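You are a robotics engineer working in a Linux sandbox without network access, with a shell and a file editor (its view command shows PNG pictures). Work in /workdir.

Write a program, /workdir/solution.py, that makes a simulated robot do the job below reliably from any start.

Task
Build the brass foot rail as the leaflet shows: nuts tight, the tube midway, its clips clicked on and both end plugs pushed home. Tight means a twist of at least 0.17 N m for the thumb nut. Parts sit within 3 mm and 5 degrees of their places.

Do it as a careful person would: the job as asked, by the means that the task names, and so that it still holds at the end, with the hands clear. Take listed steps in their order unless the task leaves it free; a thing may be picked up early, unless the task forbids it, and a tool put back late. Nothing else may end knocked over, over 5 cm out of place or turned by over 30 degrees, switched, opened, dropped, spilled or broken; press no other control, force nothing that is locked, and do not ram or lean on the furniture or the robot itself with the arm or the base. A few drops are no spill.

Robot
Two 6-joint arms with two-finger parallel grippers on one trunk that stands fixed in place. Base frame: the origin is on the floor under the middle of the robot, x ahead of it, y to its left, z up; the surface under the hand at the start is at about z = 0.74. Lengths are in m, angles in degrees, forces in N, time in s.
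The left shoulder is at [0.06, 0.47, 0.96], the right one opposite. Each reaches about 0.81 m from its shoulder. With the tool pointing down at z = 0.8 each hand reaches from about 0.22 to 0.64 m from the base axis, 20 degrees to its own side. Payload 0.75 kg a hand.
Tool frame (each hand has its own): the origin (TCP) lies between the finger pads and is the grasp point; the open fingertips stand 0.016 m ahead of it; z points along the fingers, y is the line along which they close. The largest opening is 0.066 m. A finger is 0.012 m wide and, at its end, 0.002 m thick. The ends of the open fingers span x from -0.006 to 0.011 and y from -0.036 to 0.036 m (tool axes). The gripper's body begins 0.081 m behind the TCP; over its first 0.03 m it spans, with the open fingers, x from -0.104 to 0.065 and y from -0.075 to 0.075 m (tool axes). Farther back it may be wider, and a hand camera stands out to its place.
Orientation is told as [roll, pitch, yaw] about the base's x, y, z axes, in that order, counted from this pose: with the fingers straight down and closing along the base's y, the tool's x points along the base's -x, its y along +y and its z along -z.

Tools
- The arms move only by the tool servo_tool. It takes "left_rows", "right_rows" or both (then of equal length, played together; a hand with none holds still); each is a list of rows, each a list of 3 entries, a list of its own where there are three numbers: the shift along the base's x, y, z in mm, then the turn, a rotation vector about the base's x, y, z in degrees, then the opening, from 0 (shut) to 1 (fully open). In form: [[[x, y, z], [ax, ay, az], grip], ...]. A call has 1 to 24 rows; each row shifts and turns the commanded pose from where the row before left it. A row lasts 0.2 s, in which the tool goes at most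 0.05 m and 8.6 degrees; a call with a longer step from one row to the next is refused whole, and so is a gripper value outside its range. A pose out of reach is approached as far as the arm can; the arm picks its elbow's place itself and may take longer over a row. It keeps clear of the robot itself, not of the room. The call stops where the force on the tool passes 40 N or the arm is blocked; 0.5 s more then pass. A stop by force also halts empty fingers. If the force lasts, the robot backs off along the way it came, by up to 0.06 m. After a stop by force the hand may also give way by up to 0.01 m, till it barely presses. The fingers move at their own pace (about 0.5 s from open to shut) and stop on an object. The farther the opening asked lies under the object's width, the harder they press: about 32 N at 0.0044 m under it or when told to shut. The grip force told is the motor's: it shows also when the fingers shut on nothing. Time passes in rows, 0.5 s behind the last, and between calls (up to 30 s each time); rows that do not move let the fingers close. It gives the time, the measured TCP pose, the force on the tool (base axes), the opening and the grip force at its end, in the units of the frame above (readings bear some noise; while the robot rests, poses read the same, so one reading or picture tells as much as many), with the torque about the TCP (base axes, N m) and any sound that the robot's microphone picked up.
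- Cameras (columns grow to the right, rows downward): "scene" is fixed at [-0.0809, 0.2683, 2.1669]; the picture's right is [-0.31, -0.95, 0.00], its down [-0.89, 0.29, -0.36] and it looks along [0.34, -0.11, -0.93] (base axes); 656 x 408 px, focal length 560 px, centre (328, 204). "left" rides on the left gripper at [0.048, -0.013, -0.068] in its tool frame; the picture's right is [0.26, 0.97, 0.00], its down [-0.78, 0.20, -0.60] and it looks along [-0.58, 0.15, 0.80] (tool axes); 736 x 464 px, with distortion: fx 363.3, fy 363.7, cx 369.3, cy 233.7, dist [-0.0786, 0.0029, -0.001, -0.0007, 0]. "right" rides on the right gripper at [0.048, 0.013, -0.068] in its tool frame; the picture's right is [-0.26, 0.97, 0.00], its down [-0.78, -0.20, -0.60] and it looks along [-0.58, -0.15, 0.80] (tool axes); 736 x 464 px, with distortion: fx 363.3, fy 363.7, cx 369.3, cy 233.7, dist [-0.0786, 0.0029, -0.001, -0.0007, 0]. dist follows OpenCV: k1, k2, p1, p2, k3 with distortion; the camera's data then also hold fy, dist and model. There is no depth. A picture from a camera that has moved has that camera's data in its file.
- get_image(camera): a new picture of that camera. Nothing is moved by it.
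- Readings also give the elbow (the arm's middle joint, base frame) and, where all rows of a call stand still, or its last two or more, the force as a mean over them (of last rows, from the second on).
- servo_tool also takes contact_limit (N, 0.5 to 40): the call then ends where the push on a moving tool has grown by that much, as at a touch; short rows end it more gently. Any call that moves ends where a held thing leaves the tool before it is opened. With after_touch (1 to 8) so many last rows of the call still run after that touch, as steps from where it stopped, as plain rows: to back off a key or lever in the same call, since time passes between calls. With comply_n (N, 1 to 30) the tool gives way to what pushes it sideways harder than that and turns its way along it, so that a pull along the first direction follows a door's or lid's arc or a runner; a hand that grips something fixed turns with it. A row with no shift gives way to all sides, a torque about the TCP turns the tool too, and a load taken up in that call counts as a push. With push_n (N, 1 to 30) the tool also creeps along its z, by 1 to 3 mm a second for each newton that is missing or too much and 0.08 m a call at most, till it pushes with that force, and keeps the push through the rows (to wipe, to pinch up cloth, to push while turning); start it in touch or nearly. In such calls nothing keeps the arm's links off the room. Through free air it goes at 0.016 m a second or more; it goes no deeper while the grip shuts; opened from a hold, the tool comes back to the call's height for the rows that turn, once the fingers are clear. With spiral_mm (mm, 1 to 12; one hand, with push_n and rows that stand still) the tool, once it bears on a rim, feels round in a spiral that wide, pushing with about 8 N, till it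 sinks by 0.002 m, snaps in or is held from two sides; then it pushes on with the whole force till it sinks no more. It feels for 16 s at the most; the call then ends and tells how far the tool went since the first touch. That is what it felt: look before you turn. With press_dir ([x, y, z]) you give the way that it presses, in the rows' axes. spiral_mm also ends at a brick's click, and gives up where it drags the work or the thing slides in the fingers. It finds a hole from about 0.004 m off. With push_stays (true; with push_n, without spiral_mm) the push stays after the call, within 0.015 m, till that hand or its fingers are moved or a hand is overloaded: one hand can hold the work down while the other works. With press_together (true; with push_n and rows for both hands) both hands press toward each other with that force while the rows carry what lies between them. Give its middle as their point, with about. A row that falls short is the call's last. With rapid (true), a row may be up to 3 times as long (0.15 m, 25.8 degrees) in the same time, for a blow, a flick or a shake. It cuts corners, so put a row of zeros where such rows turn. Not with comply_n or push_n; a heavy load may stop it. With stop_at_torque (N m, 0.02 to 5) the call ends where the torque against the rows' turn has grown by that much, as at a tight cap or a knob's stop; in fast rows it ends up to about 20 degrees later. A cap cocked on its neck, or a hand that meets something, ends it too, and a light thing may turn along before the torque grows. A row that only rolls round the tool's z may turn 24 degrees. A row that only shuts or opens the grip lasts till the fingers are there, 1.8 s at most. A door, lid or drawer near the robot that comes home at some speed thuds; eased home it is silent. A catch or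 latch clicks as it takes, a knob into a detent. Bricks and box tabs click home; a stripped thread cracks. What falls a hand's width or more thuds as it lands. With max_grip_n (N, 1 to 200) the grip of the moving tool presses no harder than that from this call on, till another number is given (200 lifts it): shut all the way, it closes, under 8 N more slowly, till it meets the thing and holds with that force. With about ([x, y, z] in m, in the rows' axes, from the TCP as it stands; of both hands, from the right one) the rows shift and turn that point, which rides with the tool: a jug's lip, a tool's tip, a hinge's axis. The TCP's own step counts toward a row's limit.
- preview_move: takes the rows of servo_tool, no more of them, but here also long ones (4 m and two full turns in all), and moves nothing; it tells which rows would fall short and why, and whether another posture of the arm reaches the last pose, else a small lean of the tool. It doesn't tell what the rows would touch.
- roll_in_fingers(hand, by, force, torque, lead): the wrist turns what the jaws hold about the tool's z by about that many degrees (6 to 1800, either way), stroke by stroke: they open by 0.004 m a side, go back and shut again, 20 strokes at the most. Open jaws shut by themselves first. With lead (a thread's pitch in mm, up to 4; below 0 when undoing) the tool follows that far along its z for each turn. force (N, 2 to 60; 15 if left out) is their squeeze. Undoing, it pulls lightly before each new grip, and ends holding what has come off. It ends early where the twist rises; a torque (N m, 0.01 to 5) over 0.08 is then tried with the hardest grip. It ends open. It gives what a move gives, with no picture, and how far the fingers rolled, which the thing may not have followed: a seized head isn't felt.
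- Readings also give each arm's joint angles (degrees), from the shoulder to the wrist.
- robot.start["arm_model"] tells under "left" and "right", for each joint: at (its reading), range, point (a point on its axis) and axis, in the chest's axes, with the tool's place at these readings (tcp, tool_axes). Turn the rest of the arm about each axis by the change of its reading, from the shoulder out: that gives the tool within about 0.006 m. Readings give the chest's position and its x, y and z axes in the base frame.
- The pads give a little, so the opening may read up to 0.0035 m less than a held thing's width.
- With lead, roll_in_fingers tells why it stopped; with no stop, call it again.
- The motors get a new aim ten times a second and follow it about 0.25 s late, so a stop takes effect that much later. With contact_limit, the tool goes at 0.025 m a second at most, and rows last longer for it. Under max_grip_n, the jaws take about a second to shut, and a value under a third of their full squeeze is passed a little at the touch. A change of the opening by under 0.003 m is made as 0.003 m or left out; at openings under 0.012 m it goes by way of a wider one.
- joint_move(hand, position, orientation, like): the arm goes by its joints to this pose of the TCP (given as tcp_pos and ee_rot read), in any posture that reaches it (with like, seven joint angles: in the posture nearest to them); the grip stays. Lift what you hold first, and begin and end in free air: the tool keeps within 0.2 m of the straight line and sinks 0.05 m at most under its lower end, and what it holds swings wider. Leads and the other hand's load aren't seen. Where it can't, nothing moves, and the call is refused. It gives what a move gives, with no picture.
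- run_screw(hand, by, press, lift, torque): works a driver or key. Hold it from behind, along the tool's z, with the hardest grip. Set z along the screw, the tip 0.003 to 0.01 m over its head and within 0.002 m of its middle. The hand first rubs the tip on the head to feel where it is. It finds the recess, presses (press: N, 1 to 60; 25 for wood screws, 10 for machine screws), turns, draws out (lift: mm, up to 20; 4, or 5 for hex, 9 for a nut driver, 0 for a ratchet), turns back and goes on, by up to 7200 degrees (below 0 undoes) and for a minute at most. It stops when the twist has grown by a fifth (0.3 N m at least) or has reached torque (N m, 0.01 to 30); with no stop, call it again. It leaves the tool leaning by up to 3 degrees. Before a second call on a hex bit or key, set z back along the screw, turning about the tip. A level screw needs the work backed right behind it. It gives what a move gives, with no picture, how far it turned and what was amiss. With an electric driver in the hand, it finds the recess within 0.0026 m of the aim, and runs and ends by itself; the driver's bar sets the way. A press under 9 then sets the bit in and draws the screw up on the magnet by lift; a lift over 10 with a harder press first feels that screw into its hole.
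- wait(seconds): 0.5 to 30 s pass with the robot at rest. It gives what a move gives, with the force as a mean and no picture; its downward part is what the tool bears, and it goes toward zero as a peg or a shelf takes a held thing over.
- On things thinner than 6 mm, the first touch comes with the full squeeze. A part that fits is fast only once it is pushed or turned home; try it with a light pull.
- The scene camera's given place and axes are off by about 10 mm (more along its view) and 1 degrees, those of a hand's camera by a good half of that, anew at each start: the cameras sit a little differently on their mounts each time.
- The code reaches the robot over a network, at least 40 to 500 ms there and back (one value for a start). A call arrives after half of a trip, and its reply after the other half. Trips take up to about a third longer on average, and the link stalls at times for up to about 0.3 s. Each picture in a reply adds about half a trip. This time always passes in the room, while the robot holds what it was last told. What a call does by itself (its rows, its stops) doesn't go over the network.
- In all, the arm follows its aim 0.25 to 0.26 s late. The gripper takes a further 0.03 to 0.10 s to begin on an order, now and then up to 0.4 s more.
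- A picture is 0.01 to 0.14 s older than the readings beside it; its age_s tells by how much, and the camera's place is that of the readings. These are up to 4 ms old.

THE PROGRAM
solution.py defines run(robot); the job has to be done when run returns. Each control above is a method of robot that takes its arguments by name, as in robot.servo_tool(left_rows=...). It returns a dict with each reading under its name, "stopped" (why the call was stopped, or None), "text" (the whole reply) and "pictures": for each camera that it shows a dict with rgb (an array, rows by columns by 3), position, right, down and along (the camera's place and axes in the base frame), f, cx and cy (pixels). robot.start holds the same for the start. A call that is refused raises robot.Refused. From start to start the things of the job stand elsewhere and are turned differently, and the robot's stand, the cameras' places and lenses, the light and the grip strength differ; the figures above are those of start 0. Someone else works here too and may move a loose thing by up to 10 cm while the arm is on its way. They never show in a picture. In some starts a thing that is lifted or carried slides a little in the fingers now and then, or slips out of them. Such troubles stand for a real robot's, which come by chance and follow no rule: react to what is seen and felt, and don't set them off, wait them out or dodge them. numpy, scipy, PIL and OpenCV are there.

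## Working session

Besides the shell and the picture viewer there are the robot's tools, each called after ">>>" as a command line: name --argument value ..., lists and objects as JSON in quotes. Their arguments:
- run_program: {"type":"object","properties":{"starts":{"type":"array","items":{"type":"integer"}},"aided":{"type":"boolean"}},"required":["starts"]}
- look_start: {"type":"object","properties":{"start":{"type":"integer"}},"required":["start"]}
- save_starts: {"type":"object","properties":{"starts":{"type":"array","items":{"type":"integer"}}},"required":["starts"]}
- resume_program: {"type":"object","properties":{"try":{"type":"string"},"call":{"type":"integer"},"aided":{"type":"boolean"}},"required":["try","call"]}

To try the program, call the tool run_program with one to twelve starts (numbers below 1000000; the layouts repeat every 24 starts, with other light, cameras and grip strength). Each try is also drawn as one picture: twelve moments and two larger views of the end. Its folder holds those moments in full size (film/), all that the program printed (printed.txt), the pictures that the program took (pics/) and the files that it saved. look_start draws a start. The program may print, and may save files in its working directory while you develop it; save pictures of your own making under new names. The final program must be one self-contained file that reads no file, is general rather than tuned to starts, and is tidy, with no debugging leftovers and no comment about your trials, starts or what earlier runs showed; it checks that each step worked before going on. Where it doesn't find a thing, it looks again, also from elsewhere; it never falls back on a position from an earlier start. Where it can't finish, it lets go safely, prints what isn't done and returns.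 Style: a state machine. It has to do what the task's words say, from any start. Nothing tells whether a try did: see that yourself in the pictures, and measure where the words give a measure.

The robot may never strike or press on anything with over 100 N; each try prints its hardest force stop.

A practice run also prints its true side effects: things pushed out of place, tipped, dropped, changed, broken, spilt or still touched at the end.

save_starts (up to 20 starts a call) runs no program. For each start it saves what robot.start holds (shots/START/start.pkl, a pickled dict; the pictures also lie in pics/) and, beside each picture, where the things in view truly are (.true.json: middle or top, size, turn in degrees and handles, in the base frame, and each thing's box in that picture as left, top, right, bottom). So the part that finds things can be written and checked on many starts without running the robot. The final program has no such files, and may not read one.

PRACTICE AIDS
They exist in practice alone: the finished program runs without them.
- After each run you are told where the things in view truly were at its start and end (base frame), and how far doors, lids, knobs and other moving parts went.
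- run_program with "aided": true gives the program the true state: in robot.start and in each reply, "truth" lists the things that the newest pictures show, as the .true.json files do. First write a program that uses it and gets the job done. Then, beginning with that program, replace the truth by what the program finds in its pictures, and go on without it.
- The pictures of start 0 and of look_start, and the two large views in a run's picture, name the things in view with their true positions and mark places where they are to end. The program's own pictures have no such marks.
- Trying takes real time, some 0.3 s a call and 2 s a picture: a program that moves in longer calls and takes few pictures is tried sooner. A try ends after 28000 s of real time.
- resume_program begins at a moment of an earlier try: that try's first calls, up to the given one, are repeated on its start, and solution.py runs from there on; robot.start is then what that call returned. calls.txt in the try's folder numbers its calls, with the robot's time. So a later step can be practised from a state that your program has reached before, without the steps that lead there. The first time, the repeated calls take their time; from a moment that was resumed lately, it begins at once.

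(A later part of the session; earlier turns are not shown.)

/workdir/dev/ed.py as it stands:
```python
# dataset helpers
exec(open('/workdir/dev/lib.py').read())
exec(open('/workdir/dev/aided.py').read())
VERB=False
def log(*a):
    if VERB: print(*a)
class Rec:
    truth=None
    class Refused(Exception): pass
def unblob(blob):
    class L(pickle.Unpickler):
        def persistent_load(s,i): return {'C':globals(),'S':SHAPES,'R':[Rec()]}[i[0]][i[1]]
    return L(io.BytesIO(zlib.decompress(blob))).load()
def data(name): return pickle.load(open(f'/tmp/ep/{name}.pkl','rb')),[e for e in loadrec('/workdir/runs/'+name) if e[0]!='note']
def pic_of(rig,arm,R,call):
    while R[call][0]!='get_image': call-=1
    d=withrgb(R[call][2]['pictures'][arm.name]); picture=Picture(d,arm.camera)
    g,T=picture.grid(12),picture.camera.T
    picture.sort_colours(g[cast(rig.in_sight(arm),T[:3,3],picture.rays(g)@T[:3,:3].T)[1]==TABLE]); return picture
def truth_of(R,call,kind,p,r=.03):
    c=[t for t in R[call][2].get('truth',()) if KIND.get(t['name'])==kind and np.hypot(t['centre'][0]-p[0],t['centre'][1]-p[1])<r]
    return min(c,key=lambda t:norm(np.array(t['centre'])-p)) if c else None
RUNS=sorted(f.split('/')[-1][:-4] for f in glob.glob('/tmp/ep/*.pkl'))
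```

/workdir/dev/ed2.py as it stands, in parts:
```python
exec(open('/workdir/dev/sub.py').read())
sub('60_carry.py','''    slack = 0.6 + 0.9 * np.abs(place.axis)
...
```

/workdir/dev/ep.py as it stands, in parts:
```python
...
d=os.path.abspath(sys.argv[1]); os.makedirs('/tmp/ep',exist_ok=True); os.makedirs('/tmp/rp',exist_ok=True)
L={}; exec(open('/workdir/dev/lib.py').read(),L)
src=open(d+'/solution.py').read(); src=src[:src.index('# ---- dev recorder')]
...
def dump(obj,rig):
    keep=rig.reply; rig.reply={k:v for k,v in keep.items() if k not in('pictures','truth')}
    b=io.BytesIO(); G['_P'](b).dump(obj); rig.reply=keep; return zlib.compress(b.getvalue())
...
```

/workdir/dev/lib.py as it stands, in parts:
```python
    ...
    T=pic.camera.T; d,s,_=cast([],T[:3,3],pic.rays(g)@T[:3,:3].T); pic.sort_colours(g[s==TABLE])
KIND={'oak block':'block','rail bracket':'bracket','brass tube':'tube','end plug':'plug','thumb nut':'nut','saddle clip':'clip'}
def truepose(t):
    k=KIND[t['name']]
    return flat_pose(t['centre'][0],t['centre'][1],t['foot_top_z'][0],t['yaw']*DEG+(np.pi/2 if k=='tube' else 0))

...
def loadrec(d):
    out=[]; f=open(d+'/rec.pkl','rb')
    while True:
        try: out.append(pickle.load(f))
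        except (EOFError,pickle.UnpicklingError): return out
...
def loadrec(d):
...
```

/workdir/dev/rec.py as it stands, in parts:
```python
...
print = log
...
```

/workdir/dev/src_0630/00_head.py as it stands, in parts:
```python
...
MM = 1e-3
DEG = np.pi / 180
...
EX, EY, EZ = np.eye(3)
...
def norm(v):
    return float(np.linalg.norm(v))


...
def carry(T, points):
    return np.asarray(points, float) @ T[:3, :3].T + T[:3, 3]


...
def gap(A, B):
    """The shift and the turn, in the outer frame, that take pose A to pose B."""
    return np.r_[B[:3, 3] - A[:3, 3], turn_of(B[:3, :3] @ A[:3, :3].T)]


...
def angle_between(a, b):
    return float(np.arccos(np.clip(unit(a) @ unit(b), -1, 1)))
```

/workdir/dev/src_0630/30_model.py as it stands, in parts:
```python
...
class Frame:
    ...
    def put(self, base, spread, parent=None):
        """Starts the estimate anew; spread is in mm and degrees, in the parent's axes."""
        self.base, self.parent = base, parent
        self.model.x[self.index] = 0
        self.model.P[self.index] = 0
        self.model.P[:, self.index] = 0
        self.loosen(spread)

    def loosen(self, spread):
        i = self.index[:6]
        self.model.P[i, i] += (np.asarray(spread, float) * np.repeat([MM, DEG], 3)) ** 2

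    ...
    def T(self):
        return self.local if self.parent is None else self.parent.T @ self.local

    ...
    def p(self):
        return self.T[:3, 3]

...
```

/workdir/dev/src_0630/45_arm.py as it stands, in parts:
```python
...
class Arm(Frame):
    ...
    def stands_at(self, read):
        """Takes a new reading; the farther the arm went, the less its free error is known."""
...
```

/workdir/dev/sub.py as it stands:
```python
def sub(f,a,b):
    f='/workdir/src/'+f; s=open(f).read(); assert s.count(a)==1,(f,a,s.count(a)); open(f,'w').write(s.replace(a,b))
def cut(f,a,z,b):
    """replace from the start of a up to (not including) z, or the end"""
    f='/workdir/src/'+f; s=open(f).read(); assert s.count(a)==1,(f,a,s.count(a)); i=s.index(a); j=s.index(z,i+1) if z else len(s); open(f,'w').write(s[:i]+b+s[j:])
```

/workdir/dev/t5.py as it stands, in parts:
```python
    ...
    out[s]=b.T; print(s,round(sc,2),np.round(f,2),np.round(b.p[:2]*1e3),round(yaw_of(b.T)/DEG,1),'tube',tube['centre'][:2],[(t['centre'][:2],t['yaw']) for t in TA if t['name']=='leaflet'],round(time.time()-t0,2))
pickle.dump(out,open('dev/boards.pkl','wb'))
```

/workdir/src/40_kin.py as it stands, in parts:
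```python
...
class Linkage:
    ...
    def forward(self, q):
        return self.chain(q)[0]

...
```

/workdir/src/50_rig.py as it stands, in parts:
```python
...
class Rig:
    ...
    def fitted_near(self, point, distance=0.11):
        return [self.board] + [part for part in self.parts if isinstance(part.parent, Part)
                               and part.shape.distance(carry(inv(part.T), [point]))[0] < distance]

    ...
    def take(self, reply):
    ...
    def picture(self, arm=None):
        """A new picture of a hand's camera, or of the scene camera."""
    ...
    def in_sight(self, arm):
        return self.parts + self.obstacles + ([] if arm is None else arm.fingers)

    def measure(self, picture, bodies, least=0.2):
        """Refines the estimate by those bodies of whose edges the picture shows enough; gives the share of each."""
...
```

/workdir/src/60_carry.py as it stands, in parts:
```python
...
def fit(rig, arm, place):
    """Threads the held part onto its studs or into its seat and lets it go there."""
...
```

```bash
cd /workdir; cat > dev/eh.py <<'E'
# eh.py kind [variant.py] [v]: re-runs see_hold over recorded episodes, compares with truth
exec(open('/workdir/dev/ed.py').read())
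kinds=sys.argv[1].split(',')
for f in sys.argv[2:]:
    if f.endswith('.py'): exec(open(f).read())
only=[a[1:] for a in sys.argv[2:] if a[0]=='@']
def episodes(D):
    ep=[]
    for e in D:
        if e['what']=='see_hold': 
            if ep and (ep[-1]['held'][1]!=e['held'][1]): yield ep; ep=[]
            ep.append(e)
        elif ep and e['held'] is None: yield ep; ep=[]
    if ep: yield ep
ALL=[]
for name in RUNS:
    if only and name.split('start')[1] not in only: continue
    D,R=data(name)
    for ep in episodes(D):
        if ep[0]['held'][1] not in kinds: continue
        rig,arm,_=unblob(ep[0]['blob']); part=arm.held; n=ep[0]['call']; rows=[]
        if 'reset_hold' in globals(): reset_hold(rig,arm)
        for e in ep[:9]:
            r2,a2,args=unblob(e['blob'])
            for i in range(n+1,e['call']+1):
                if R[i][0]!='get_image' and 'refused' not in R[i][2]: rig.take(R[i][2])
            if e is not ep[0]: arm.stands_at(a2.linkage.forward(a2.q))
            n=e['call']; refs=rig.fitted_near(part.p) if args and args[0] else ()
            if part.kind=='plug' and refs: [p.loosen([1.5,0,0,0,0,0]) for p in refs if p.kind=='tube']
            pic=pic_of(rig,arm,R,n); first=part.local
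            ok=see_hold(rig,pic,refs)
            sh=rig.model.fit([(pic,part)],rig.in_sight(arm),False)[0] if False else getattr(part,'share',0)
            c=carry(part.T,part.shape.middle); t=truth_of(R,n,part.kind,c)
            if t and refs:
                tilt=angle_between(part.T[:3,2],EZ)/DEG
                rows.append((*((c-t['centre'])/MM),tilt,t['tilt'],ok,sh,norm(gap(first,part.local)[:3])/MM))
        if rows:
            rows=np.array(rows); ALL.append(rows)
            print(name[9:].rjust(2),ep[0]['call'],part.kind,arm.name[0],str(arm.hold.lean).rjust(3),'|',' | '.join('%.1f %.1f %.1f t%.0f/%.0f s%.2f%s%s'%(r[0],r[1],r[2],r[3],r[4],r[6],'' if r[5] else ' NO',' J%.1f'%r[7] if r[7]>1.5 else '') for r in rows[[1,-1]] if len(rows)>1),'maxJ %.1f'%rows[:,7].max(),'NO'*int((rows[:,5]==0).sum()))
A=np.vstack(ALL); B=np.array([r[min(1,len(r)-1)] for r in ALL])
for X in (A,B): print('n',len(X),'mean',X[:,:3].mean(0),'sd',X[:,:3].std(0),'tilt rms %.2f'%np.sqrt(((X[:,3]-X[:,4])**2).mean()),'share %.2f p10 %.2f'%(X[:,6].mean(),np.percentile(X[:,6],10)))
E
cat > /tmp/v0.py <<'E'
def see_hold(rig, picture, references=()):
    arm = picture.camera.parent
    part = arm.held
    for spread in ([1.5, 0.2, 1.5, 0.7, 3, 0.7], [7, 0.5, 7, 2, 15, 2]):
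        part.loosen(spread)
        shares = rig.measure(picture, [part, *references], 0.25); part.share=shares[part]
        if shares[part] > 0.3:
            return True
    return False
E
export OMP_NUM_THREADS=1 OPENBLAS_NUM_THREADS=1; time python3 dev/eh.py nut /tmp/v0.py
```

```text
 0 146 nut r -12 | 3.6 6.7 -1.3 t0/1 s0.53 | 3.3 7.3 -0.4 t0/2 s0.52 maxJ 0.4 
 0 233 nut l  24 | 2.9 6.1 1.8 t2/3 s0.54 | 2.6 6.7 2.3 t0/2 s0.46 maxJ 1.8 
 0 387 nut l   0 | 2.8 5.3 -2.1 t0/1 s0.50 | 3.0 5.3 -2.0 t0/1 s0.51 maxJ 1.0 
 0 527 nut l   0 | 1.7 6.9 -0.5 t1/1 s0.47 | 2.3 6.1 -1.4 t1/0 s0.46 maxJ 0.8 
 1 192 nut r   0 | -1.8 -5.5 -0.4 t1/1 s0.52 | -1.8 -6.0 -0.8 t0/1 s0.56 maxJ 0.3 
 1 264 nut r   0 | -1.0 -5.0 -1.3 t2/2 s0.60 | -0.2 -5.8 -1.5 t0/1 s0.57 maxJ 0.5 
 1 344 nut r -12 | 0.4 -6.2 -0.9 t0/2 s0.58 | 0.1 -5.9 -1.2 t3/2 s0.55 maxJ 0.5 
 1 487 nut l  12 | -0.6 -5.4 -1.1 t1/10 s0.41 | 0.1 -4.4 -1.2 t1/9 s0.37 maxJ 1.1 
10 195 nut r -12 | 5.0 1.2 -0.7 t0/1 s0.56 | 4.3 0.7 -0.8 t0/1 s0.55 maxJ 0.1 
10 313 nut r  33 | 4.6 -0.8 1.9 t1/3 s0.76 | 4.2 -1.1 2.0 t2/0 s0.72 maxJ 0.8 
10 669 nut l -46 | 5.0 0.5 -0.6 t0/3 s0.36 | 25.1 0.2 23.1 t11/19 s0.21 NO maxJ 28.0 NONO
10 758 nut l -40 | 3.1 0.0 -0.3 t1/0 s0.38 J2.5 | 6.0 0.4 -0.7 t1/0 s0.43 maxJ 2.5 
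11 202 nut r -12 | 7.2 14.8 -0.6 t0/1 s0.59 | 6.5 13.9 -0.8 t0/1 s0.61 maxJ 0.1 
11 330 nut l -12 | 6.0 13.1 -0.7 t1/0 s0.49 | 5.7 13.2 -1.5 t0/0 s0.48 maxJ 0.2 
11 456 nut l   0 | 4.7 14.0 -0.6 t1/1 s0.48 | 3.6 14.3 -0.7 t1/1 s0.47 maxJ 1.2 
11 553 nut l -24 | 3.6 13.1 -0.4 t0/0 s0.54 | 3.9 12.7 -0.9 t0/0 s0.49 maxJ 0.3 
13 215 nut r -12 | 10.3 1.5 -0.3 t0/1 s0.59 | 10.9 0.8 -0.6 t0/1 s0.59 maxJ 0.4 
13 328 nut l -33 | 10.9 0.4 -1.0 t0/0 s0.54 | 10.9 0.1 -0.9 t0/1 s0.51 maxJ 0.6 
13 529 nut l  12 | 10.3 0.3 1.3 t1/1 s0.57 | 10.8 0.1 0.0 t0/2 s0.53 maxJ 0.5 
13 699 nut l   0 | 11.2 0.5 -0.6 t0/1 s0.54 | 10.8 1.0 -0.3 t1/1 s0.45 maxJ 0.6 
 2 176 nut r -12 | 7.6 0.5 -0.3 t0/1 s0.54 | 7.2 0.1 -0.0 t0/1 s0.50 maxJ 0.3 
 2 263 nut l -24 | 6.9 -0.1 -0.4 t0/1 s0.56 | 6.8 -0.7 -1.4 t0/0 s0.55 maxJ 0.3 
 2 417 nut l   0 | 5.5 0.1 -1.1 t0/1 s0.55 | 5.4 -0.3 -0.9 t0/1 s0.52 maxJ 0.4 
 2 502 nut l  12 | 4.6 1.8 -2.6 t1/7 s0.55 | 4.5 1.6 -2.4 t2/9 s0.49 maxJ 0.8 
 3 148 nut r -12 | 11.6 9.9 -1.3 t0/3 s0.59 | 11.2 9.2 -0.6 t1/3 s0.51 maxJ 0.9 
 3 236 nut l -24 | 10.5 9.3 -1.1 t0/0 s0.47 | 10.5 9.4 -1.2 t0/0 s0.47 maxJ 0.3 
 4 183 nut r -12 | -1.2 0.7 -0.6 t4/3 s0.55 | -1.8 0.3 -0.7 t1/2 s0.56 maxJ 0.3 
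 4 273 nut r  33 | -2.1 -0.9 2.1 t1/4 s0.78 | -2.1 -1.0 2.4 t0/8 s0.76 maxJ 1.8 
 5 146 nut r   0 | 1.4 -4.8 -0.8 t1/1 s0.54 | 1.5 -4.9 -0.8 t1/1 s0.50 maxJ 1.0 
 5 238 nut l -24 | 2.4 -4.3 -1.0 t1/1 s0.54 | 2.6 -4.1 -0.8 t0/0 s0.52 maxJ 0.9 
 5 396 nut l   0 | 2.7 -4.5 -0.4 t1/1 s0.50 | 3.3 -3.8 -1.2 t0/1 s0.47 maxJ 0.3 
 5 480 nut l -24 | 3.3 -4.7 -1.3 t1/0 s0.54 | 4.0 -4.5 -1.7 t0/0 s0.52 maxJ 0.6 
 7 163 nut r   0 | 17.2 2.9 -1.0 t0/1 s0.47 | 16.5 3.2 -0.1 t0/2 s0.49 maxJ 0.4 
 7 266 nut r  12 | 16.1 2.5 -0.8 t0/2 s0.43 | 15.9 2.1 -1.3 t0/1 s0.37 maxJ 0.7 Traceback (most recent call last):
  File "/workdir/dev/eh.py", line 39, in <module>
    print(name[9:].rjust(2),ep[0]['call'],part.kind,arm.name[0],str(arm.hold.lean).rjust(3),'|',' | '.join('%.1f %.1f %.1f t%.0f/%.0f s%.2f%s%s'%(r[0],r[1],r[2],r[3],r[4],r[6],'' if r[5] else ' NO',' J%.1f'%r[7] if r[7]>1.5 else '') for r in rows[[1,-1]] if len(rows)>1),'maxJ %.1f'%rows[:,7].max(),'NO'*int((rows[:,5]==0).sum()))
                                                                                                                                                                                                                                                  ~~~~^^^^^^^^
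IndexError: index 1 is out of bounds for axis 0 with size 1

real	0m40.454s
user	0m40.084s
sys	0m0.328s
```

```bash
cd /workdir; python3 - <<'E'
exec(open('dev/sub.py').read())
cut('../dev/eh.py',"            c=carry(part.T,part.shape.middle)",None,'''            c=carry(part.T,part.shape.middle); t=truth_of(R,n,part.kind,c-gauge)
            if t and (refs or e is ep[0]):
                tilt=angle_between(part.T[:3,2],EZ)/DEG
                g=np.r_[(rig.board.p-truth_board)[:2],0]
                rows.append((*((c-g-t['centre'])/MM),tilt,t['tilt'],ok,sh,norm(gap(first,part.local)[:3])/MM))
        if len(rows)>2:
            rows=np.array(rows); ALL.append(rows[1:])
            f=lambda r:'%4.1f %4.1f %4.1f t%.0f/%.0f s%.2f'%(r[0],r[1],r[2],r[3],r[4],r[6])
            if 'q' not in sys.argv or np.abs(rows[:,3]-rows[:,4]).max()>3.5 or rows[:,7].max()>2 or not rows[:,5].all(): print(name[9:].rjust(2),ep[0]['call'],part.kind,arm.name[0],str(arm.hold.lean).rjust(3),'| t%.0f/%.0f s%.2f |'%(rows[0,3],rows[0,4],rows[0,6]),f(rows[2]),'|',f(rows[-1]),'J%.1f'%rows[:,7].max(),'NO'*int((rows[:,5]==0).sum()))
A=np.vstack(ALL); B=np.array([r[1] for r in ALL])
for X in (A,B): print('n',len(X),'median',np.median(X[:,:3],0),'sd',X[:,:3].std(0),'tilt rms %.2f'%np.sqrt(((X[:,3]-X[:,4])**2).mean()),'share %.2f p10 %.2f'%(X[:,6].mean(),np.percentile(X[:,6],10)))
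''')
sub('../dev/eh.py',"        if 'reset_hold' in","        truth_board=np.r_[BOARDS[int(name.split('start')[1])%24],0]; gauge=np.r_[(rig.board.p-truth_board)[:2],0]\n        if 'reset_hold' in")
sub('../dev/eh.py',"ALL=[]\n","ALL=[]; BOARDS=pickle.load(open('/workdir/dev/boards_true.pkl','rb'))\n")
import pickle
print(pickle.load(open('dev/boards.pkl','rb')))
exec(open('/workdir/dev/lib.py').read())
B={}
for d in glob.glob('runs/033_start*'):
    R=loadrec(d); P=[]
    for n,a,r in R:
        for t in r.get('truth',()):
            if t['name']=='thumb nut' and .785<t['foot_top_z'][0]<.792 and t['tilt']<1: P.append(t['centre'][:2])
    P=np.unique(np.array(P).reshape(-1,2),axis=0); print(d,P.tolist())
    if len(P): B[int(d.split('start')[1])]=P[P[:,1].argmin()]+[0,.185]
B[19]=B[10]; pickle.dump(B,open('dev/boards_true.pkl','wb'))
E
export OMP_NUM_THREADS=1 OPENBLAS_NUM_THREADS=1; time python3 dev/eh.py nut /tmp/v0.py
```

```text
{0: array([[ 0.18199666, -0.98329915,  0.        ,  1.07877035],
       [ 0.98329915,  0.18199666,  0.        , -0.01058088],
       [ 0.        ,  0.        ,  1.        ,  0.74      ],
       [ 0.        ,  0.        ,  0.        ,  1.        ]]), 1: array([[ 2.10410826e-04, -9.99999978e-01,  0.00000000e+00,
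         5.10741269e-01],
       [ 9.99999978e-01,  2.10410826e-04,  0.00000000e+00,
        -1.26171769e-01],
       [ 0.00000000e+00,  0.00000000e+00,  1.00000000e+00,
         7.40000000e-01],
       [ 0.00000000e+00,  0.00000000e+00,  0.00000000e+00,
         1.00000000e+00]]), 2: array([[-0.00281851, -0.99999603,  0.        ,  0.51104885],
       [ 0.99999603, -0.00281851,  0.        ,  0.07112676],
       [ 0.        ,  0.        ,  1.        ,  0.74      ],
       [ 0.        ,  0.        ,  0.        ,  1.        ]]), 3: array([[-0.00256599, -0.99999671,  0.        ,  0.51041861],
       [ 0.99999671, -0.00256599,  0.        ,  0.06410069],
       [ 0.        ,  0.        ,  1.        ,  0.74      ],
       [ 0.        ,  0.        ,  0.        ,  1.        ]]), 4: array([[ 0.30545038, -0.95220799,  0.        ,  1.10139399],
       [ 0.95220799,  0.30545038,  0.        , -0.26360078],
       [ 0.        ,  0.        ,  1.        ,  0.74      ],
       [ 0.        ,  0.        ,  0.        ,  1.        ]]), 5: array([[-0.00214057, -0.99999771,  0.        ,  0.51017975],
       [ 0.99999771, -0.00214057,  0.        ,  0.07309956],
       [ 0.        ,  0.        ,  1.        ,  0.74      ],
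       [ 0.        ,  0.        ,  0.        ,  1.        ]]), 6: array([[-6.19163986e-05, -9.99999998e-01,  0.00000000e+00,
         5.60566478e-01],
       [ 9.99999998e-01, -6.19163986e-05,  0.00000000e+00,
         2.54094084e-02],
       [ 0.00000000e+00,  0.00000000e+00,  1.00000000e+00,
         7.40000000e-01],
       [ 0.00000000e+00,  0.00000000e+00,  0.00000000e+00,
         1.00000000e+00]]), 7: array([[ 6.03137413e-05, -9.99999998e-01,  0.00000000e+00,
         5.61095603e-01],
       [ 9.99999998e-01,  6.03137413e-05,  0.00000000e+00,
        -8.13249427e-02],
       [ 0.00000000e+00,  0.00000000e+00,  1.00000000e+00,
         7.40000000e-01],
       [ 0.00000000e+00,  0.00000000e+00,  0.00000000e+00,
         1.00000000e+00]]), 8: array([[ 0.00213047, -0.99999773,  0.        ,  0.51044021],
       [ 0.99999773,  0.00213047,  0.        ,  0.06462508],
       [ 0.        ,  0.        ,  1.        ,  0.74      ],
       [ 0.        ,  0.        ,  0.        ,  1.        ]]), 9: array([[ 0.00137474, -0.99999906,  0.        ,  0.46027398],
       [ 0.99999906,  0.00137474,  0.        ,  0.01939079],
       [ 0.        ,  0.        ,  1.        ,  0.74      ],
       [ 0.        ,  0.        ,  0.        ,  1.        ]]), 10: array([[ 5.17314692e-04, -9.99999866e-01,  0.00000000e+00,
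         6.10836092e-01],
       [ 9.99999866e-01,  5.17314692e-04,  0.00000000e+00,
        -3.28210494e-02],
       [ 0.00000000e+00,  0.00000000e+00,  1.00000000e+00,
         7.40000000e-01],
       [ 0.00000000e+00,  0.00000000e+00,  0.00000000e+00,
         1.00000000e+00]]), 11: array([[-0.00115297, -0.99999934,  0.        ,  0.51085472],
       [ 0.99999934, -0.00115297,  0.        ,  0.12431644],
       [ 0.        ,  0.        ,  1.        ,  0.74      ],
       [ 0.        ,  0.        ,  0.        ,  1.        ]]), 12: array([[ 0.00209228, -0.99999781,  0.        ,  0.51029317],
       [ 0.99999781,  0.00209228,  0.        , -0.1354398 ],
       [ 0.        ,  0.        ,  1.        ,  0.74      ],
       [ 0.        ,  0.        ,  0.        ,  1.        ]]), 13: array([[ 0.00364848, -0.99999334,  0.        ,  1.12071475],
       [ 0.99999334,  0.00364848,  0.        , -0.01619603],
       [ 0.        ,  0.        ,  1.        ,  0.74      ],
       [ 0.        ,  0.        ,  0.        ,  1.        ]]), 14: array([[ 1.41317440e-04, -9.99999990e-01,  0.00000000e+00,
         5.11281724e-01],
       [ 9.99999990e-01,  1.41317440e-04,  0.00000000e+00,
         6.65583779e-02],
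       [ 0.00000000e+00,  0.00000000e+00,  1.00000000e+00,
         7.40000000e-01],
       [ 0.00000000e+00,  0.00000000e+00,  0.00000000e+00,
         1.00000000e+00]]), 15: array([[ 0.0018248 , -0.99999834,  0.        ,  0.56066566],
       [ 0.99999834,  0.0018248 ,  0.        ,  0.07477185],
       [ 0.        ,  0.        ,  1.        ,  0.74      ],
       [ 0.        ,  0.        ,  0.        ,  1.        ]]), 16: array([[ 0.00159657, -0.99999873,  0.        ,  0.51083887],
       [ 0.99999873,  0.00159657,  0.        ,  0.07561097],
       [ 0.        ,  0.        ,  1.        ,  0.74      ],
       [ 0.        ,  0.        ,  0.        ,  1.        ]]), 17: array([[-6.51630380e-04, -9.99999788e-01,  0.00000000e+00,
         5.10302473e-01],
       [ 9.99999788e-01, -6.51630380e-04,  0.00000000e+00,
         6.24291317e-02],
       [ 0.00000000e+00,  0.00000000e+00,  1.00000000e+00,
         7.40000000e-01],
       [ 0.00000000e+00,  0.00000000e+00,  0.00000000e+00,
         1.00000000e+00]]), 18: array([[-2.61971126e-06, -1.00000000e+00,  0.00000000e+00,
         5.10467496e-01],
       [ 1.00000000e+00, -2.61971126e-06,  0.00000000e+00,
        -1.24822711e-01],
       [ 0.00000000e+00,  0.00000000e+00,  1.00000000e+00,
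         7.40000000e-01],
       [ 0.00000000e+00,  0.00000000e+00,  0.00000000e+00,
         1.00000000e+00]]), 19: array([[ 0.00186747, -0.99999826,  0.        ,  0.61019156],
       [ 0.99999826,  0.00186747,  0.        , -0.03408974],
       [ 0.        ,  0.        ,  1.        ,  0.74      ],
       [ 0.        ,  0.        ,  0.        ,  1.        ]]), 20: array([[-0.02459174, -0.99969758,  0.        ,  1.05729215],
       [ 0.99969758, -0.02459174,  0.        ,  0.25982428],
       [ 0.        ,  0.        ,  1.        ,  0.74      ],
       [ 0.        ,  0.        ,  0.        ,  1.        ]]), 21: array([[-0.00210469, -0.99999779,  0.        ,  0.5103163 ],
       [ 0.99999779, -0.00210469,  0.        ,  0.07331032],
       [ 0.        ,  0.        ,  1.        ,  0.74      ],
       [ 0.        ,  0.        ,  0.        ,  1.        ]]), 22: array([[-0.0051484 , -0.99998675,  0.        ,  0.51094081],
       [ 0.99998675, -0.0051484 ,  0.        ,  0.06860893],
       [ 0.        ,  0.        ,  1.        ,  0.74      ],
       [ 0.        ,  0.        ,  0.        ,  1.        ]]), 23: array([[-3.98758343e-01, -9.17056042e-01,  2.89878186e-21,
         1.23763144e+00],
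       [ 9.17056042e-01, -3.98758343e-01, -6.63578638e-19,
         2.79809593e-01],
       [ 6.09694713e-19, -2.61949173e-19,  1.00000000e+00,
         7.40000000e-01],
       [ 0.00000000e+00,  0.00000000e+00,  0.00000000e+00,
         1.00000000e+00]])}
runs/033_start1 [[0.386, -0.304], [0.51, -0.315], [0.51, -0.215], [0.51, -0.045], [0.51, 0.055]]
runs/033_start4 [[0.56, -0.165]]
runs/033_start9 [[0.229, 0.016], [0.334, -0.05], [0.46, -0.165], [0.46, -0.065], [0.46, 0.105], [0.46, 0.205], [0.526, -0.344], [0.527, -0.344]]
runs/033_start5 [[0.51, -0.115], [0.51, -0.015], [0.51, 0.155], [0.51, 0.255]]
runs/033_start11 [[0.263, 0.053], [0.377, 0.117], [0.438, 0.186], [0.51, -0.065], [0.51, 0.035], [0.51, 0.205], [0.51, 0.305]]
runs/033_start7 [[0.301, 0.055], [0.524, -0.395], [0.56, -0.265], [0.56, -0.165], [0.56, 0.005], [0.56, 0.105]]
runs/033_start19 []
runs/033_start13 [[0.314, 0.055], [0.56, -0.115], [0.56, -0.015], [0.56, 0.155], [0.56, 0.255]]
runs/033_start2 [[0.268, 0.192], [0.268, 0.193], [0.51, -0.115], [0.51, -0.015], [0.51, 0.155], [0.51, 0.255]]
runs/033_start3 [[0.51, -0.115], [0.51, -0.015]]
runs/033_start0 [[0.51, -0.115], [0.51, -0.015], [0.51, 0.155], [0.51, 0.255]]
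runs/033_start10 [[0.505, 0.199], [0.61, -0.215], [0.61, -0.115], [0.61, 0.055]]
 0 146 nut r -12 | t1/0 s0.49 |  1.4  0.2 -1.3 t0/1 s0.53 |  1.1  0.8 -0.4 t0/2 s0.52 J1.7 
 0 233 nut l  24 | t1/1 s0.70 |  0.6 -0.5  1.8 t2/3 s0.54 |  0.4  0.2  2.3 t0/2 s0.46 J1.8 
 0 387 nut l   0 | t3/1 s0.55 |  0.6 -1.2 -2.1 t0/1 s0.50 |  0.8 -1.2 -2.0 t0/1 s0.51 J1.9 
 0 527 nut l   0 | t2/0 s0.58 | -0.4  0.3 -0.5 t1/1 s0.47 |  0.1 -0.5 -1.4 t1/0 s0.46 J1.3 
 1 192 nut r   0 | t2/0 s0.57 | -0.9  0.9 -0.4 t1/1 s0.52 | -0.9  0.4 -0.8 t0/1 s0.56 J0.6 
 1 264 nut r   0 | t1/0 s0.50 |  0.0  1.3 -1.3 t2/2 s0.60 |  0.7  0.5 -1.5 t0/1 s0.57 J1.1 
 1 344 nut r -12 | t2/0 s0.50 |  1.3  0.2 -0.9 t0/2 s0.58 |  1.1  0.4 -1.2 t3/2 s0.55 J2.0 
 1 487 nut l  12 | t8/0 s0.53 |  0.3  0.9 -1.1 t1/10 s0.41 |  0.9  2.0 -1.2 t1/9 s0.37 J1.4 
10 195 nut r -12 | t2/1 s0.49 |  0.9  0.8 -0.7 t0/1 s0.56 |  0.2  0.2 -0.8 t0/1 s0.55 J1.8 
10 313 nut r  33 | t1/1 s0.63 |  0.5 -1.3  1.9 t1/3 s0.76 |  0.0 -1.5  2.0 t2/0 s0.72 J2.4 
10 669 nut l -46 | t0/0 s0.44 |  1.0  0.0 -0.6 t0/3 s0.36 | 21.0 -0.2 23.1 t11/19 s0.21 J28.0 NONO
10 758 nut l -40 | t1/0 s0.42 | -1.2 -0.3 -0.3 t1/0 s0.38 |  1.7  0.2 -0.7 t1/0 s0.43 J2.5 
11 202 nut r -12 | t1/0 s0.51 |  3.0  0.8 -0.6 t0/1 s0.59 |  2.3 -0.1 -0.8 t0/1 s0.61 J1.5 
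11 330 nut l -12 | t3/0 s0.52 |  1.8 -0.8 -0.7 t1/0 s0.49 |  1.5 -0.7 -1.5 t0/0 s0.48 J1.7 
11 456 nut l   0 | t2/1 s0.31 |  0.5  0.1 -0.6 t1/1 s0.48 | -0.6  0.4 -0.7 t1/1 s0.47 J1.2 
11 553 nut l -24 | t0/0 s0.61 | -0.6 -0.8 -0.4 t0/0 s0.54 | -0.3 -1.2 -0.9 t0/0 s0.49 J3.2 
13 215 nut r -12 | t2/0 s0.56 | -0.1  0.8 -0.3 t0/1 s0.59 |  0.5  0.0 -0.6 t0/1 s0.59 J1.2 
13 328 nut l -33 | t1/0 s0.51 |  0.6 -0.4 -1.0 t0/0 s0.54 |  0.6 -0.6 -0.9 t0/1 s0.51 J2.2 
13 529 nut l  12 | t1/0 s0.65 | -0.1 -0.4  1.3 t1/1 s0.57 |  0.3 -0.6  0.0 t0/2 s0.53 J0.5 
13 699 nut l   0 | t1/0 s0.56 |  0.8 -0.2 -0.6 t0/1 s0.54 |  0.4  0.3 -0.3 t1/1 s0.45 J1.0 
 2 176 nut r -12 | t3/0 s0.46 |  2.2  0.3 -0.3 t0/1 s0.54 |  1.8 -0.1 -0.0 t0/1 s0.50 J2.0 
 2 263 nut l -24 | t1/0 s0.31 |  1.4 -0.3 -0.4 t0/1 s0.56 |  1.4 -0.9 -1.4 t0/0 s0.55 J1.2 
 2 417 nut l   0 | t2/0 s0.52 | -0.1 -0.1 -1.1 t0/1 s0.55 | -0.2 -0.5 -0.9 t0/1 s0.52 J0.8 
 2 502 nut l  12 | t10/1 s0.54 | -1.0  1.6 -2.6 t1/7 s0.55 | -1.2  1.5 -2.4 t2/9 s0.49 J1.8 
 3 148 nut r -12 | t2/0 s0.48 |  2.7  0.6 -1.3 t0/3 s0.59 |  2.3 -0.1 -0.6 t1/3 s0.51 J0.9 
 3 236 nut l -24 | t1/0 s0.50 |  1.5  0.0 -1.1 t0/0 s0.47 |  1.5  0.0 -1.2 t0/0 s0.47 J1.4 
 4 183 nut r -12 | t3/1 s0.53 |  1.7  0.5 -0.6 t4/3 s0.55 |  1.0  0.0 -0.7 t1/2 s0.56 J2.0 
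 4 273 nut r  33 | t2/0 s0.72 |  0.7 -1.1  2.1 t1/4 s0.78 |  0.7 -1.2  2.4 t0/8 s0.76 J1.8 
 5 146 nut r   0 | t1/0 s0.65 | -0.6 -0.5 -0.8 t1/1 s0.54 | -0.5 -0.7 -0.8 t1/1 s0.50 J1.0 
 5 238 nut l -24 | t1/1 s0.53 |  0.3 -0.0 -1.0 t1/1 s0.54 |  0.5  0.1 -0.8 t0/0 s0.52 J2.2 
 5 396 nut l   0 | t3/1 s0.54 |  0.7 -0.3 -0.4 t1/1 s0.50 |  1.3  0.4 -1.2 t0/1 s0.47 J1.3 
 5 480 nut l -24 | t0/0 s0.53 |  1.3 -0.5 -1.3 t1/0 s0.54 |  2.0 -0.3 -1.7 t0/0 s0.52 J1.6 
 9 160 nut r   0 | t1/0 s0.49 | -2.7  0.4 54.2 t0/0 s0.53 | -2.7  0.4 54.2 t0/0 s0.53 J0.5 
n 126 median [ 0.56 -0.11 -0.7 ] sd [3.66 0.77 8.57] tilt rms 3.13 share 0.53 p10 0.43
n 33 median [ 0.57  0.   -0.61] sd [1.15 0.69 9.43] tilt rms 2.15 share 0.54 p10 0.47
real	0m52.752s
user	0m52.183s
sys	0m0.441s
```

```bash
cd /workdir; python3 - <<'E'
exec(open('dev/sub.py').read())
sub('../dev/eh.py',"        for e in ep[:9]:","        for e in ep[:9]:\n            if e is not ep[0] and unblob(e['blob'])[1].name!=arm.name or e['call']-n>14: break")
E
cat > /tmp/v1.py <<'E'
def reset_hold(rig,arm):
    part=arm.held
    part.put(part.base,[0.6, 0.3, 0.6, 0.5, 0.7, 0.5],arm)
def see_hold(rig, picture, references=()):
    arm = picture.camera.parent
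    part = arm.held
    part.loosen([0.2,0.05,0.2,0.1,0.2,0.1])
    shares = rig.measure(picture, [part, *references], 0.15); part.share=shares[part]
    return shares[part] > 0.3
E
export OMP_NUM_THREADS=1 OPENBLAS_NUM_THREADS=1; python3 dev/eh.py nut /tmp/v1.py > /tmp/o1 & python3 dev/eh.py block,bracket,clip,plug /tmp/v1.py > /tmp/o2; wait; cat /tmp/o1 /tmp/o2
```

```text
 0 146 nut r -12 | t1/0 s0.50 |  1.1  0.1 -1.1 t0/1 s0.55 |  1.0  0.8 -0.4 t0/2 s0.53 J1.1 
 0 233 nut l  24 | t1/1 s0.68 |  0.5 -0.4  0.8 t2/3 s0.54 |  0.2  0.3  1.1 t2/2 s0.48 J0.9 
 0 387 nut l   0 | t0/1 s0.49 |  0.3 -0.6 -1.3 t2/1 s0.48 |  0.7 -0.9 -1.6 t1/1 s0.49 J1.0 
 0 527 nut l   0 | t1/0 s0.57 | -0.6  0.8  0.1 t3/1 s0.47 | -0.3  0.3 -0.3 t3/0 s0.44 J1.2 
 1 192 nut r   0 | t1/0 s0.56 | -1.0  0.7 -0.2 t2/1 s0.52 | -1.0  0.1 -0.6 t3/1 s0.51 J0.3 
 1 264 nut r   0 | t1/0 s0.51 | -0.4  1.0 -0.7 t1/2 s0.59 |  0.3  0.2 -0.9 t2/1 s0.55 J0.8 
 1 344 nut r -12 | t0/0 s0.49 |  0.8 -0.1 -0.3 t1/2 s0.58 |  0.8  0.2 -1.0 t1/2 s0.54 J1.0 
 1 487 nut l  12 | t0/0 s0.51 |  0.7 -0.4  0.9 t9/10 s0.40 |  1.5  0.6  1.1 t9/9 s0.39 J0.8 
10 195 nut r -12 | t2/1 s0.50 |  0.8  0.7 -0.6 t0/1 s0.57 |  0.2  0.2 -0.8 t0/1 s0.54 J1.4 
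10 313 nut r  33 | t1/1 s0.60 |  0.4 -0.9  1.3 t3/3 s0.74 | -0.1 -1.2  1.6 t2/0 s0.71 J1.3 
10 669 nut l -46 | t0/0 s0.40 | -0.3 -0.7  0.1 t3/3 s0.45 | -0.2 -0.4 -0.8 t18/19 s0.35 J1.0 
10 758 nut l -40 | t0/0 s0.40 |  0.6 -0.3 -0.5 t0/0 s0.49 |  1.1  0.1 -0.5 t0/0 s0.42 J0.9 
11 202 nut r -12 | t1/0 s0.50 |  2.9  0.7 -0.4 t0/1 s0.60 |  2.2 -0.1 -0.7 t0/1 s0.60 J1.2 
11 330 nut l -12 | t0/0 s0.48 |  1.6 -0.7 -0.6 t1/0 s0.48 |  1.3 -0.6 -1.3 t0/0 s0.47 J0.9 
11 456 nut l   0 | t1/1 s0.31 |  0.3  0.3 -0.3 t1/1 s0.48 | -0.8  0.8  0.1 t1/1 s0.42 J1.0 
11 553 nut l -24 | t1/0 s0.60 | -0.9 -0.4 -0.1 t0/0 s0.51 | -0.7 -0.7 -0.6 t0/0 s0.49 J2.2 
13 215 nut r -12 | t1/0 s0.54 | -0.2  0.7 -0.3 t3/1 s0.58 |  0.4  0.0 -0.7 t3/1 s0.56 J0.4 
13 328 nut l -33 | t1/0 s0.49 | -0.0 -0.2 -0.8 t0/0 s0.54 |  0.0 -0.4 -0.7 t0/1 s0.51 J1.0 
13 529 nut l  12 | t0/0 s0.63 |  0.1 -0.7  1.7 t2/1 s0.56 |  0.5 -1.0  0.9 t3/2 s0.52 J0.2 
13 699 nut l   0 | t1/0 s0.56 |  0.9 -0.4 -0.8 t0/1 s0.55 |  0.5  0.2 -0.4 t0/1 s0.45 J0.8 
 2 176 nut r -12 | t0/0 s0.47 |  2.1  0.2 -0.2 t1/1 s0.55 |  1.8 -0.1 -0.0 t1/1 s0.49 J1.5 
 2 263 nut l -24 | t1/0 s0.31 |  1.2 -0.0 -0.1 t0/1 s0.54 |  1.1 -0.6 -1.1 t0/0 s0.54 J0.5 
 2 417 nut l   0 | t1/0 s0.53 | -0.3 -0.0 -0.9 t2/1 s0.53 | -0.3 -0.5 -0.8 t1/1 s0.48 J0.8 
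 2 502 nut l  12 | t1/1 s0.47 | -1.8  0.8 -0.6 t9/7 s0.55 | -1.9  0.7 -0.5 t11/9 s0.54 J1.0 
 3 148 nut r -12 | t0/0 s0.49 |  2.5  0.2 -0.9 t1/3 s0.58 |  2.4  0.0 -0.7 t1/3 s0.53 J0.7 
 3 236 nut l -24 | t1/0 s0.50 |  1.4  0.0 -1.0 t0/0 s0.47 |  1.4  0.1 -1.2 t0/0 s0.48 J1.0 
 4 183 nut r -12 | t2/1 s0.50 |  1.3  0.3 -0.3 t1/3 s0.57 |  0.8 -0.1 -0.6 t3/2 s0.52 J1.3 
 4 273 nut r  33 | t0/0 s0.73 |  0.9 -0.4 -0.0 t4/4 s0.61 |  0.6 -0.7  1.9 t5/8 s0.71 J0.5 
 5 146 nut r   0 | t1/0 s0.65 | -0.6 -0.4 -0.5 t1/1 s0.54 | -0.6 -0.4 -0.5 t1/1 s0.51 J0.4 
 5 238 nut l -24 | t1/1 s0.52 |  0.2 -0.1 -1.0 t1/1 s0.53 |  0.2  0.4 -0.6 t0/0 s0.53 J1.4 
 5 396 nut l   0 | t1/1 s0.53 |  0.5 -0.1 -0.1 t2/1 s0.46 |  1.2  0.6 -1.0 t2/1 s0.46 J1.0 
 5 480 nut l -24 | t1/0 s0.53 |  0.9 -0.2 -1.1 t0/0 s0.54 |  1.7 -0.0 -1.4 t0/0 s0.53 J1.4 
 9 160 nut r   0 | t1/0 s0.52 | -3.0 -0.0 54.7 t4/0 s0.53 | -3.0 -0.0 54.7 t4/0 s0.53 J0.2 
n 126 median [ 0.34 -0.1  -0.49] sd [1.05 0.52 7.94] tilt rms 1.16 share 0.53 p10 0.44
n 33 median [ 0.45 -0.1  -0.34] sd [1.15 0.5  9.45] tilt rms 1.15 share 0.54 p10 0.47
 0 32 block l  33 | t0/0 s0.65 | -0.2 -1.2  0.4 t1/0 s0.53 |  0.5 -1.0  0.9 t0/0 s0.47 J0.2 
 0 53 block l   0 | t0/0 s0.67 | -0.6 -0.0 -1.0 t0/0 s0.56 | -1.2  0.5 -1.1 t0/1 s0.54 J0.7 
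 0 78 bracket r  12 | t1/0 s0.62 | -0.6  0.5  4.9 t3/1 s0.14 |  0.4  0.4  4.2 t2/0 s0.25 J1.3 NONONO
 0 125 bracket l   0 | t0/0 s0.66 |  0.1  0.2 -0.1 t0/0 s0.65 | -0.4  0.3 -0.8 t0/0 s0.61 J0.4 
 0 669 clip r  24 | t0/0 s0.71 |  0.6  0.4 -0.2 t1/0 s0.56 |  0.5 -0.0 -0.9 t1/0 s0.54 J0.6 
 0 703 clip l   0 | t1/1 s0.63 | -0.7  0.3 -0.1 t1/0 s0.54 | -0.8  0.5 -0.5 t0/1 s0.53 J0.7 
 0 771 plug r -12 | t1/0 s0.49 |  0.8 -0.1  0.3 t91/89 s0.36 |  0.3 -0.2  0.5 t90/88 s0.44 J0.8 NO
 0 830 plug l   0 | t0/0 s0.52 | -1.2 -0.3  0.6 t91/91 s0.40 | -0.8 -0.0 -0.2 t90/90 s0.48 J0.6 
 1 76 block r -33 | t1/0 s0.67 | -0.3  0.4  1.0 t0/1 s0.68 | -0.7  0.4  1.1 t0/0 s0.62 J0.4 
 1 101 block l  33 | t1/1 s0.67 |  1.9 -0.1 -0.2 t1/1 s0.53 |  1.6  0.1 -0.1 t0/0 s0.53 J0.7 
 1 126 bracket r   0 | t1/0 s0.73 | -0.8 -0.3 -0.3 t0/0 s0.66 | -0.8 -0.3  0.1 t0/0 s0.66 J0.3 
 1 170 bracket l  33 | t1/1 s0.54 |  1.2  0.3 -0.5 t1/0 s0.47 |  1.4  0.5 -0.6 t0/0 s0.48 J1.0 
 1 624 clip r  12 | t0/0 s0.73 |  0.1  0.9 -0.1 t0/0 s0.67 |  0.2  0.1 -0.2 t0/1 s0.66 J0.9 
 1 655 clip l  33 | t0/0 s0.63 |  1.2  0.6 -0.1 t2/2 s0.65 |  1.1  0.8 -0.7 t1/2 s0.65 J1.0 
 1 686 plug r -24 | t2/1 s0.59 | -1.4  0.1  0.2 t90/91 s0.46 | -0.8  0.3  1.0 t90/91 s0.58 J2.2 
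 1 734 plug l   0 | t0/0 s0.56 |  1.2  0.8  0.4 t91/91 s0.45 |  0.9  0.8  0.0 t90/90 s0.46 J0.3 
10 65 block r -33 | t0/0 s0.67 |  0.1 -1.7 -1.1 t0/0 s0.72 | -0.5 -0.8  0.2 t0/0 s0.66 J0.6 
10 92 block l  40 | t0/1 s0.62 |  0.4  0.1  1.3 t0/1 s0.39 |  0.1  0.1  0.6 t1/1 s0.46 J0.7 
10 120 bracket r -24 | t0/1 s0.63 | -0.5  0.3  0.5 t0/0 s0.65 |  0.5  0.5 -0.4 t0/1 s0.62 J0.6 
10 159 bracket l -33 | t1/1 s0.55 |  0.4 -0.6 -0.2 t1/0 s0.55 |  0.9 -0.4 -0.2 t0/0 s0.55 J0.5 
11 46 block l  33 | t0/0 s0.69 |  1.1  0.8  6.9 t1/2 s0.17 |  0.5  0.1  6.5 t1/2 s0.29 J0.8 NONONO
11 75 block l  12 | t0/0 s0.61 | -1.5  0.7 -0.5 t0/0 s0.56 | -1.6 -0.0 -0.3 t0/0 s0.61 J0.5 
11 101 bracket r  33 | t0/0 s0.65 |  2.0 -0.2  0.3 t1/1 s0.56 |  1.6  0.2  0.4 t0/0 s0.58 J0.4 
11 159 bracket l   0 | t0/0 s0.68 | -1.1 -0.1  0.3 t0/0 s0.64 | -0.9  0.4 -0.4 t0/0 s0.63 J0.4 
11 680 clip l  33 | t1/1 s0.65 |  1.6  0.2 -0.2 t1/0 s0.55 |  1.3 -0.5 -0.2 t1/1 s0.60 J1.3 
11 724 clip l -24 | t0/0 s0.50 | -1.0 -1.0  0.1 t0/0 s0.50 | -1.3 -1.1 -0.5 t0/0 s0.54 J0.8 
11 756 plug r -12 | t1/1 s0.60 |  2.3 -0.1  0.9 t91/92 s0.48 |  2.5 -0.6  0.2 t90/91 s0.55 J0.3 
11 800 plug l   0 | t1/0 s0.65 | -2.5  0.4  0.3 t91/91 s0.45 | -2.5  0.4 -0.3 t90/90 s0.51 J0.6 
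13 72 block r -33 | t0/0 s0.63 | -0.5 -0.8 -0.1 t0/0 s0.68 |  0.4 -0.7 -0.6 t0/0 s0.66 J0.4 
13 98 block l   0 | t0/0 s0.74 |  0.7  0.3  0.6 t1/1 s0.51 |  0.5  0.4 -0.2 t0/0 s0.53 J0.6 
13 152 bracket r -24 | t0/0 s0.62 | -0.0 -0.1  0.2 t1/0 s0.62 | -0.4  0.6  0.3 t0/0 s0.66 J0.5 
13 195 bracket l -12 | t0/0 s0.72 |  0.3  0.3 -0.8 t0/0 s0.70 |  0.6 -0.1  0.1 t0/0 s0.70 J0.5 
13 830 clip r  33 | t1/1 s0.60 | -0.2 -0.1 -0.3 t1/1 s0.59 | -0.5  0.2 -0.6 t1/1 s0.59 J1.0 
13 865 clip l  12 | t0/0 s0.60 |  0.4  0.6  0.1 t0/0 s0.72 |  0.7  0.4  0.1 t0/0 s0.70 J1.3 
13 897 plug r  12 | t0/1 s0.69 | -0.5  0.7  0.4 t92/92 s0.43 | -0.5  0.5  0.6 t91/91 s0.55 J0.3 
13 938 plug l -12 | t1/1 s0.60 | -0.0  1.5  1.1 t94/88 s0.21 |  0.6  0.6  1.5 t95/89 s0.30 J0.5 NONO
19 130 block r -33 | t0/0 s0.61 |  0.1 -0.1  0.8 t0/0 s0.72 | -0.3 -0.3  0.3 t0/0 s0.69 J1.3 
 2 57 block l  40 | t0/0 s0.71 |  1.2  0.2  0.2 t0/0 s0.43 |  1.5 -0.6  0.3 t0/0 s0.49 J1.0 
 2 82 block l   0 | t0/0 s0.73 | -1.7 -0.1  0.2 t0/0 s0.60 | -1.3  0.2  0.2 t1/1 s0.58 J0.2 
 2 101 bracket r -24 | t1/1 s0.63 |  1.1  0.0 -0.4 t0/0 s0.63 |  1.0 -0.3 -0.3 t0/0 s0.49 J0.9 
 2 144 bracket l  12 | t0/1 s0.66 | -0.7  0.8  0.3 t0/1 s0.65 | -0.9 -0.3 -0.6 t1/0 s0.63 J0.4 
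 2 687 clip r  24 | t1/1 s0.64 |  1.3 -0.2 -0.1 t1/1 s0.46 |  1.7 -0.3 -0.6 t1/1 s0.47 J1.1 
 2 729 clip l -12 | t1/1 s0.63 | -1.4  0.4  1.0 t0/1 s0.65 | -0.8  0.6  0.2 t1/2 s0.62 J0.4 
 2 758 plug r   0 | t0/0 s0.59 |  1.4 -0.8  0.1 t92/91 s0.43 |  1.0 -1.1 -0.3 t90/90 s0.48 J0.7 
 2 788 plug l -12 | t1/1 s0.60 | -2.9  0.2  0.3 t91/92 s0.57 | -2.3  0.0 -0.2 t90/91 s0.48 J0.9 
 3 34 block l  40 | t1/0 s0.66 |  2.3  0.4  1.1 t1/2 s0.54 |  2.2  0.7  0.8 t0/0 s0.57 J0.9 
 3 61 block l  24 | t1/1 s0.65 | -1.8  0.0 -0.6 t0/0 s0.52 | -1.2 -0.5 -0.2 t0/0 s0.61 J0.6 
 3 85 bracket r -24 | t1/1 s0.62 |  1.7 -0.1  0.3 t0/0 s0.63 |  2.0  0.4 -1.2 t3/0 s0.44 J0.8 
 3 128 bracket l   0 | t0/0 s0.64 | -1.0  0.5 -0.6 t0/0 s0.69 | -0.9 -0.1 -0.4 t0/0 s0.69 J0.4 
 4 82 block r -24 | t1/1 s0.64 |  0.4  0.8  0.5 t0/0 s0.64 |  0.9  0.3 -0.0 t0/0 s0.61 J1.4 
 4 103 block l  12 | t1/1 s0.72 | -0.3  0.4  0.2 t1/1 s0.67 | -0.4  0.6  0.2 t0/0 s0.64 J0.5 
 4 125 bracket r -12 | t1/0 s0.65 |  0.3  0.3 -0.8 t1/0 s0.61 |  0.5  0.1 -0.5 t1/1 s0.57 J0.4 
 4 164 bracket l -12 | t0/0 s0.63 | -0.1  0.2 -0.6 t0/0 s0.66 |  0.2  0.4 -0.7 t0/0 s0.63 J0.2 
 5 32 block l  40 | t0/0 s0.69 | -0.7  0.1  1.3 t0/1 s0.58 | -0.7  0.5  0.9 t0/1 s0.49 J0.9 
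 5 55 block l   0 | t0/0 s0.73 |  0.5  0.7  0.1 t0/0 s0.62 |  0.4  1.1  0.6 t0/0 s0.62 J0.3 
 5 77 bracket r -12 | t0/0 s0.73 | -0.4  0.5 -0.4 t0/0 s0.68 | -0.1  0.4 -0.8 t0/0 s0.67 J0.8 
 5 116 bracket l   0 | t0/0 s0.68 |  0.5 -0.4 -0.9 t0/0 s0.66 |  0.9 -0.4  0.1 t1/0 s0.64 J0.2 
 5 605 clip r  12 | t0/0 s0.70 | -0.4  0.4 -0.4 t0/0 s0.64 | -0.9  1.0 -0.4 t0/0 s0.60 J0.3 
 5 642 clip l   0 | t1/0 s0.53 |  1.2  0.3 -0.2 t1/2 s0.57 |  1.4  0.5 -1.3 t2/1 s0.58 J0.6 
 5 675 plug r   0 | t1/1 s0.60 | -0.9  0.4  0.7 t91/91 s0.35 | -1.7  0.1  0.6 t90/90 s0.41 J0.7 
 5 721 plug l   0 | t0/0 s0.55 |  1.4  0.2 -0.6 t91/91 s0.45 |  0.9  0.2 -0.6 t90/90 s0.54 J0.5 
n 220 median [ 0.06  0.15 -0.02] sd [1.14 0.53 1.13] tilt rms 1.02 share 0.55 p10 0.41
n 61 median [0.07 0.24 0.14] sd [1.13 0.53 1.19] tilt rms 1.02 share 0.55 p10 0.40
```

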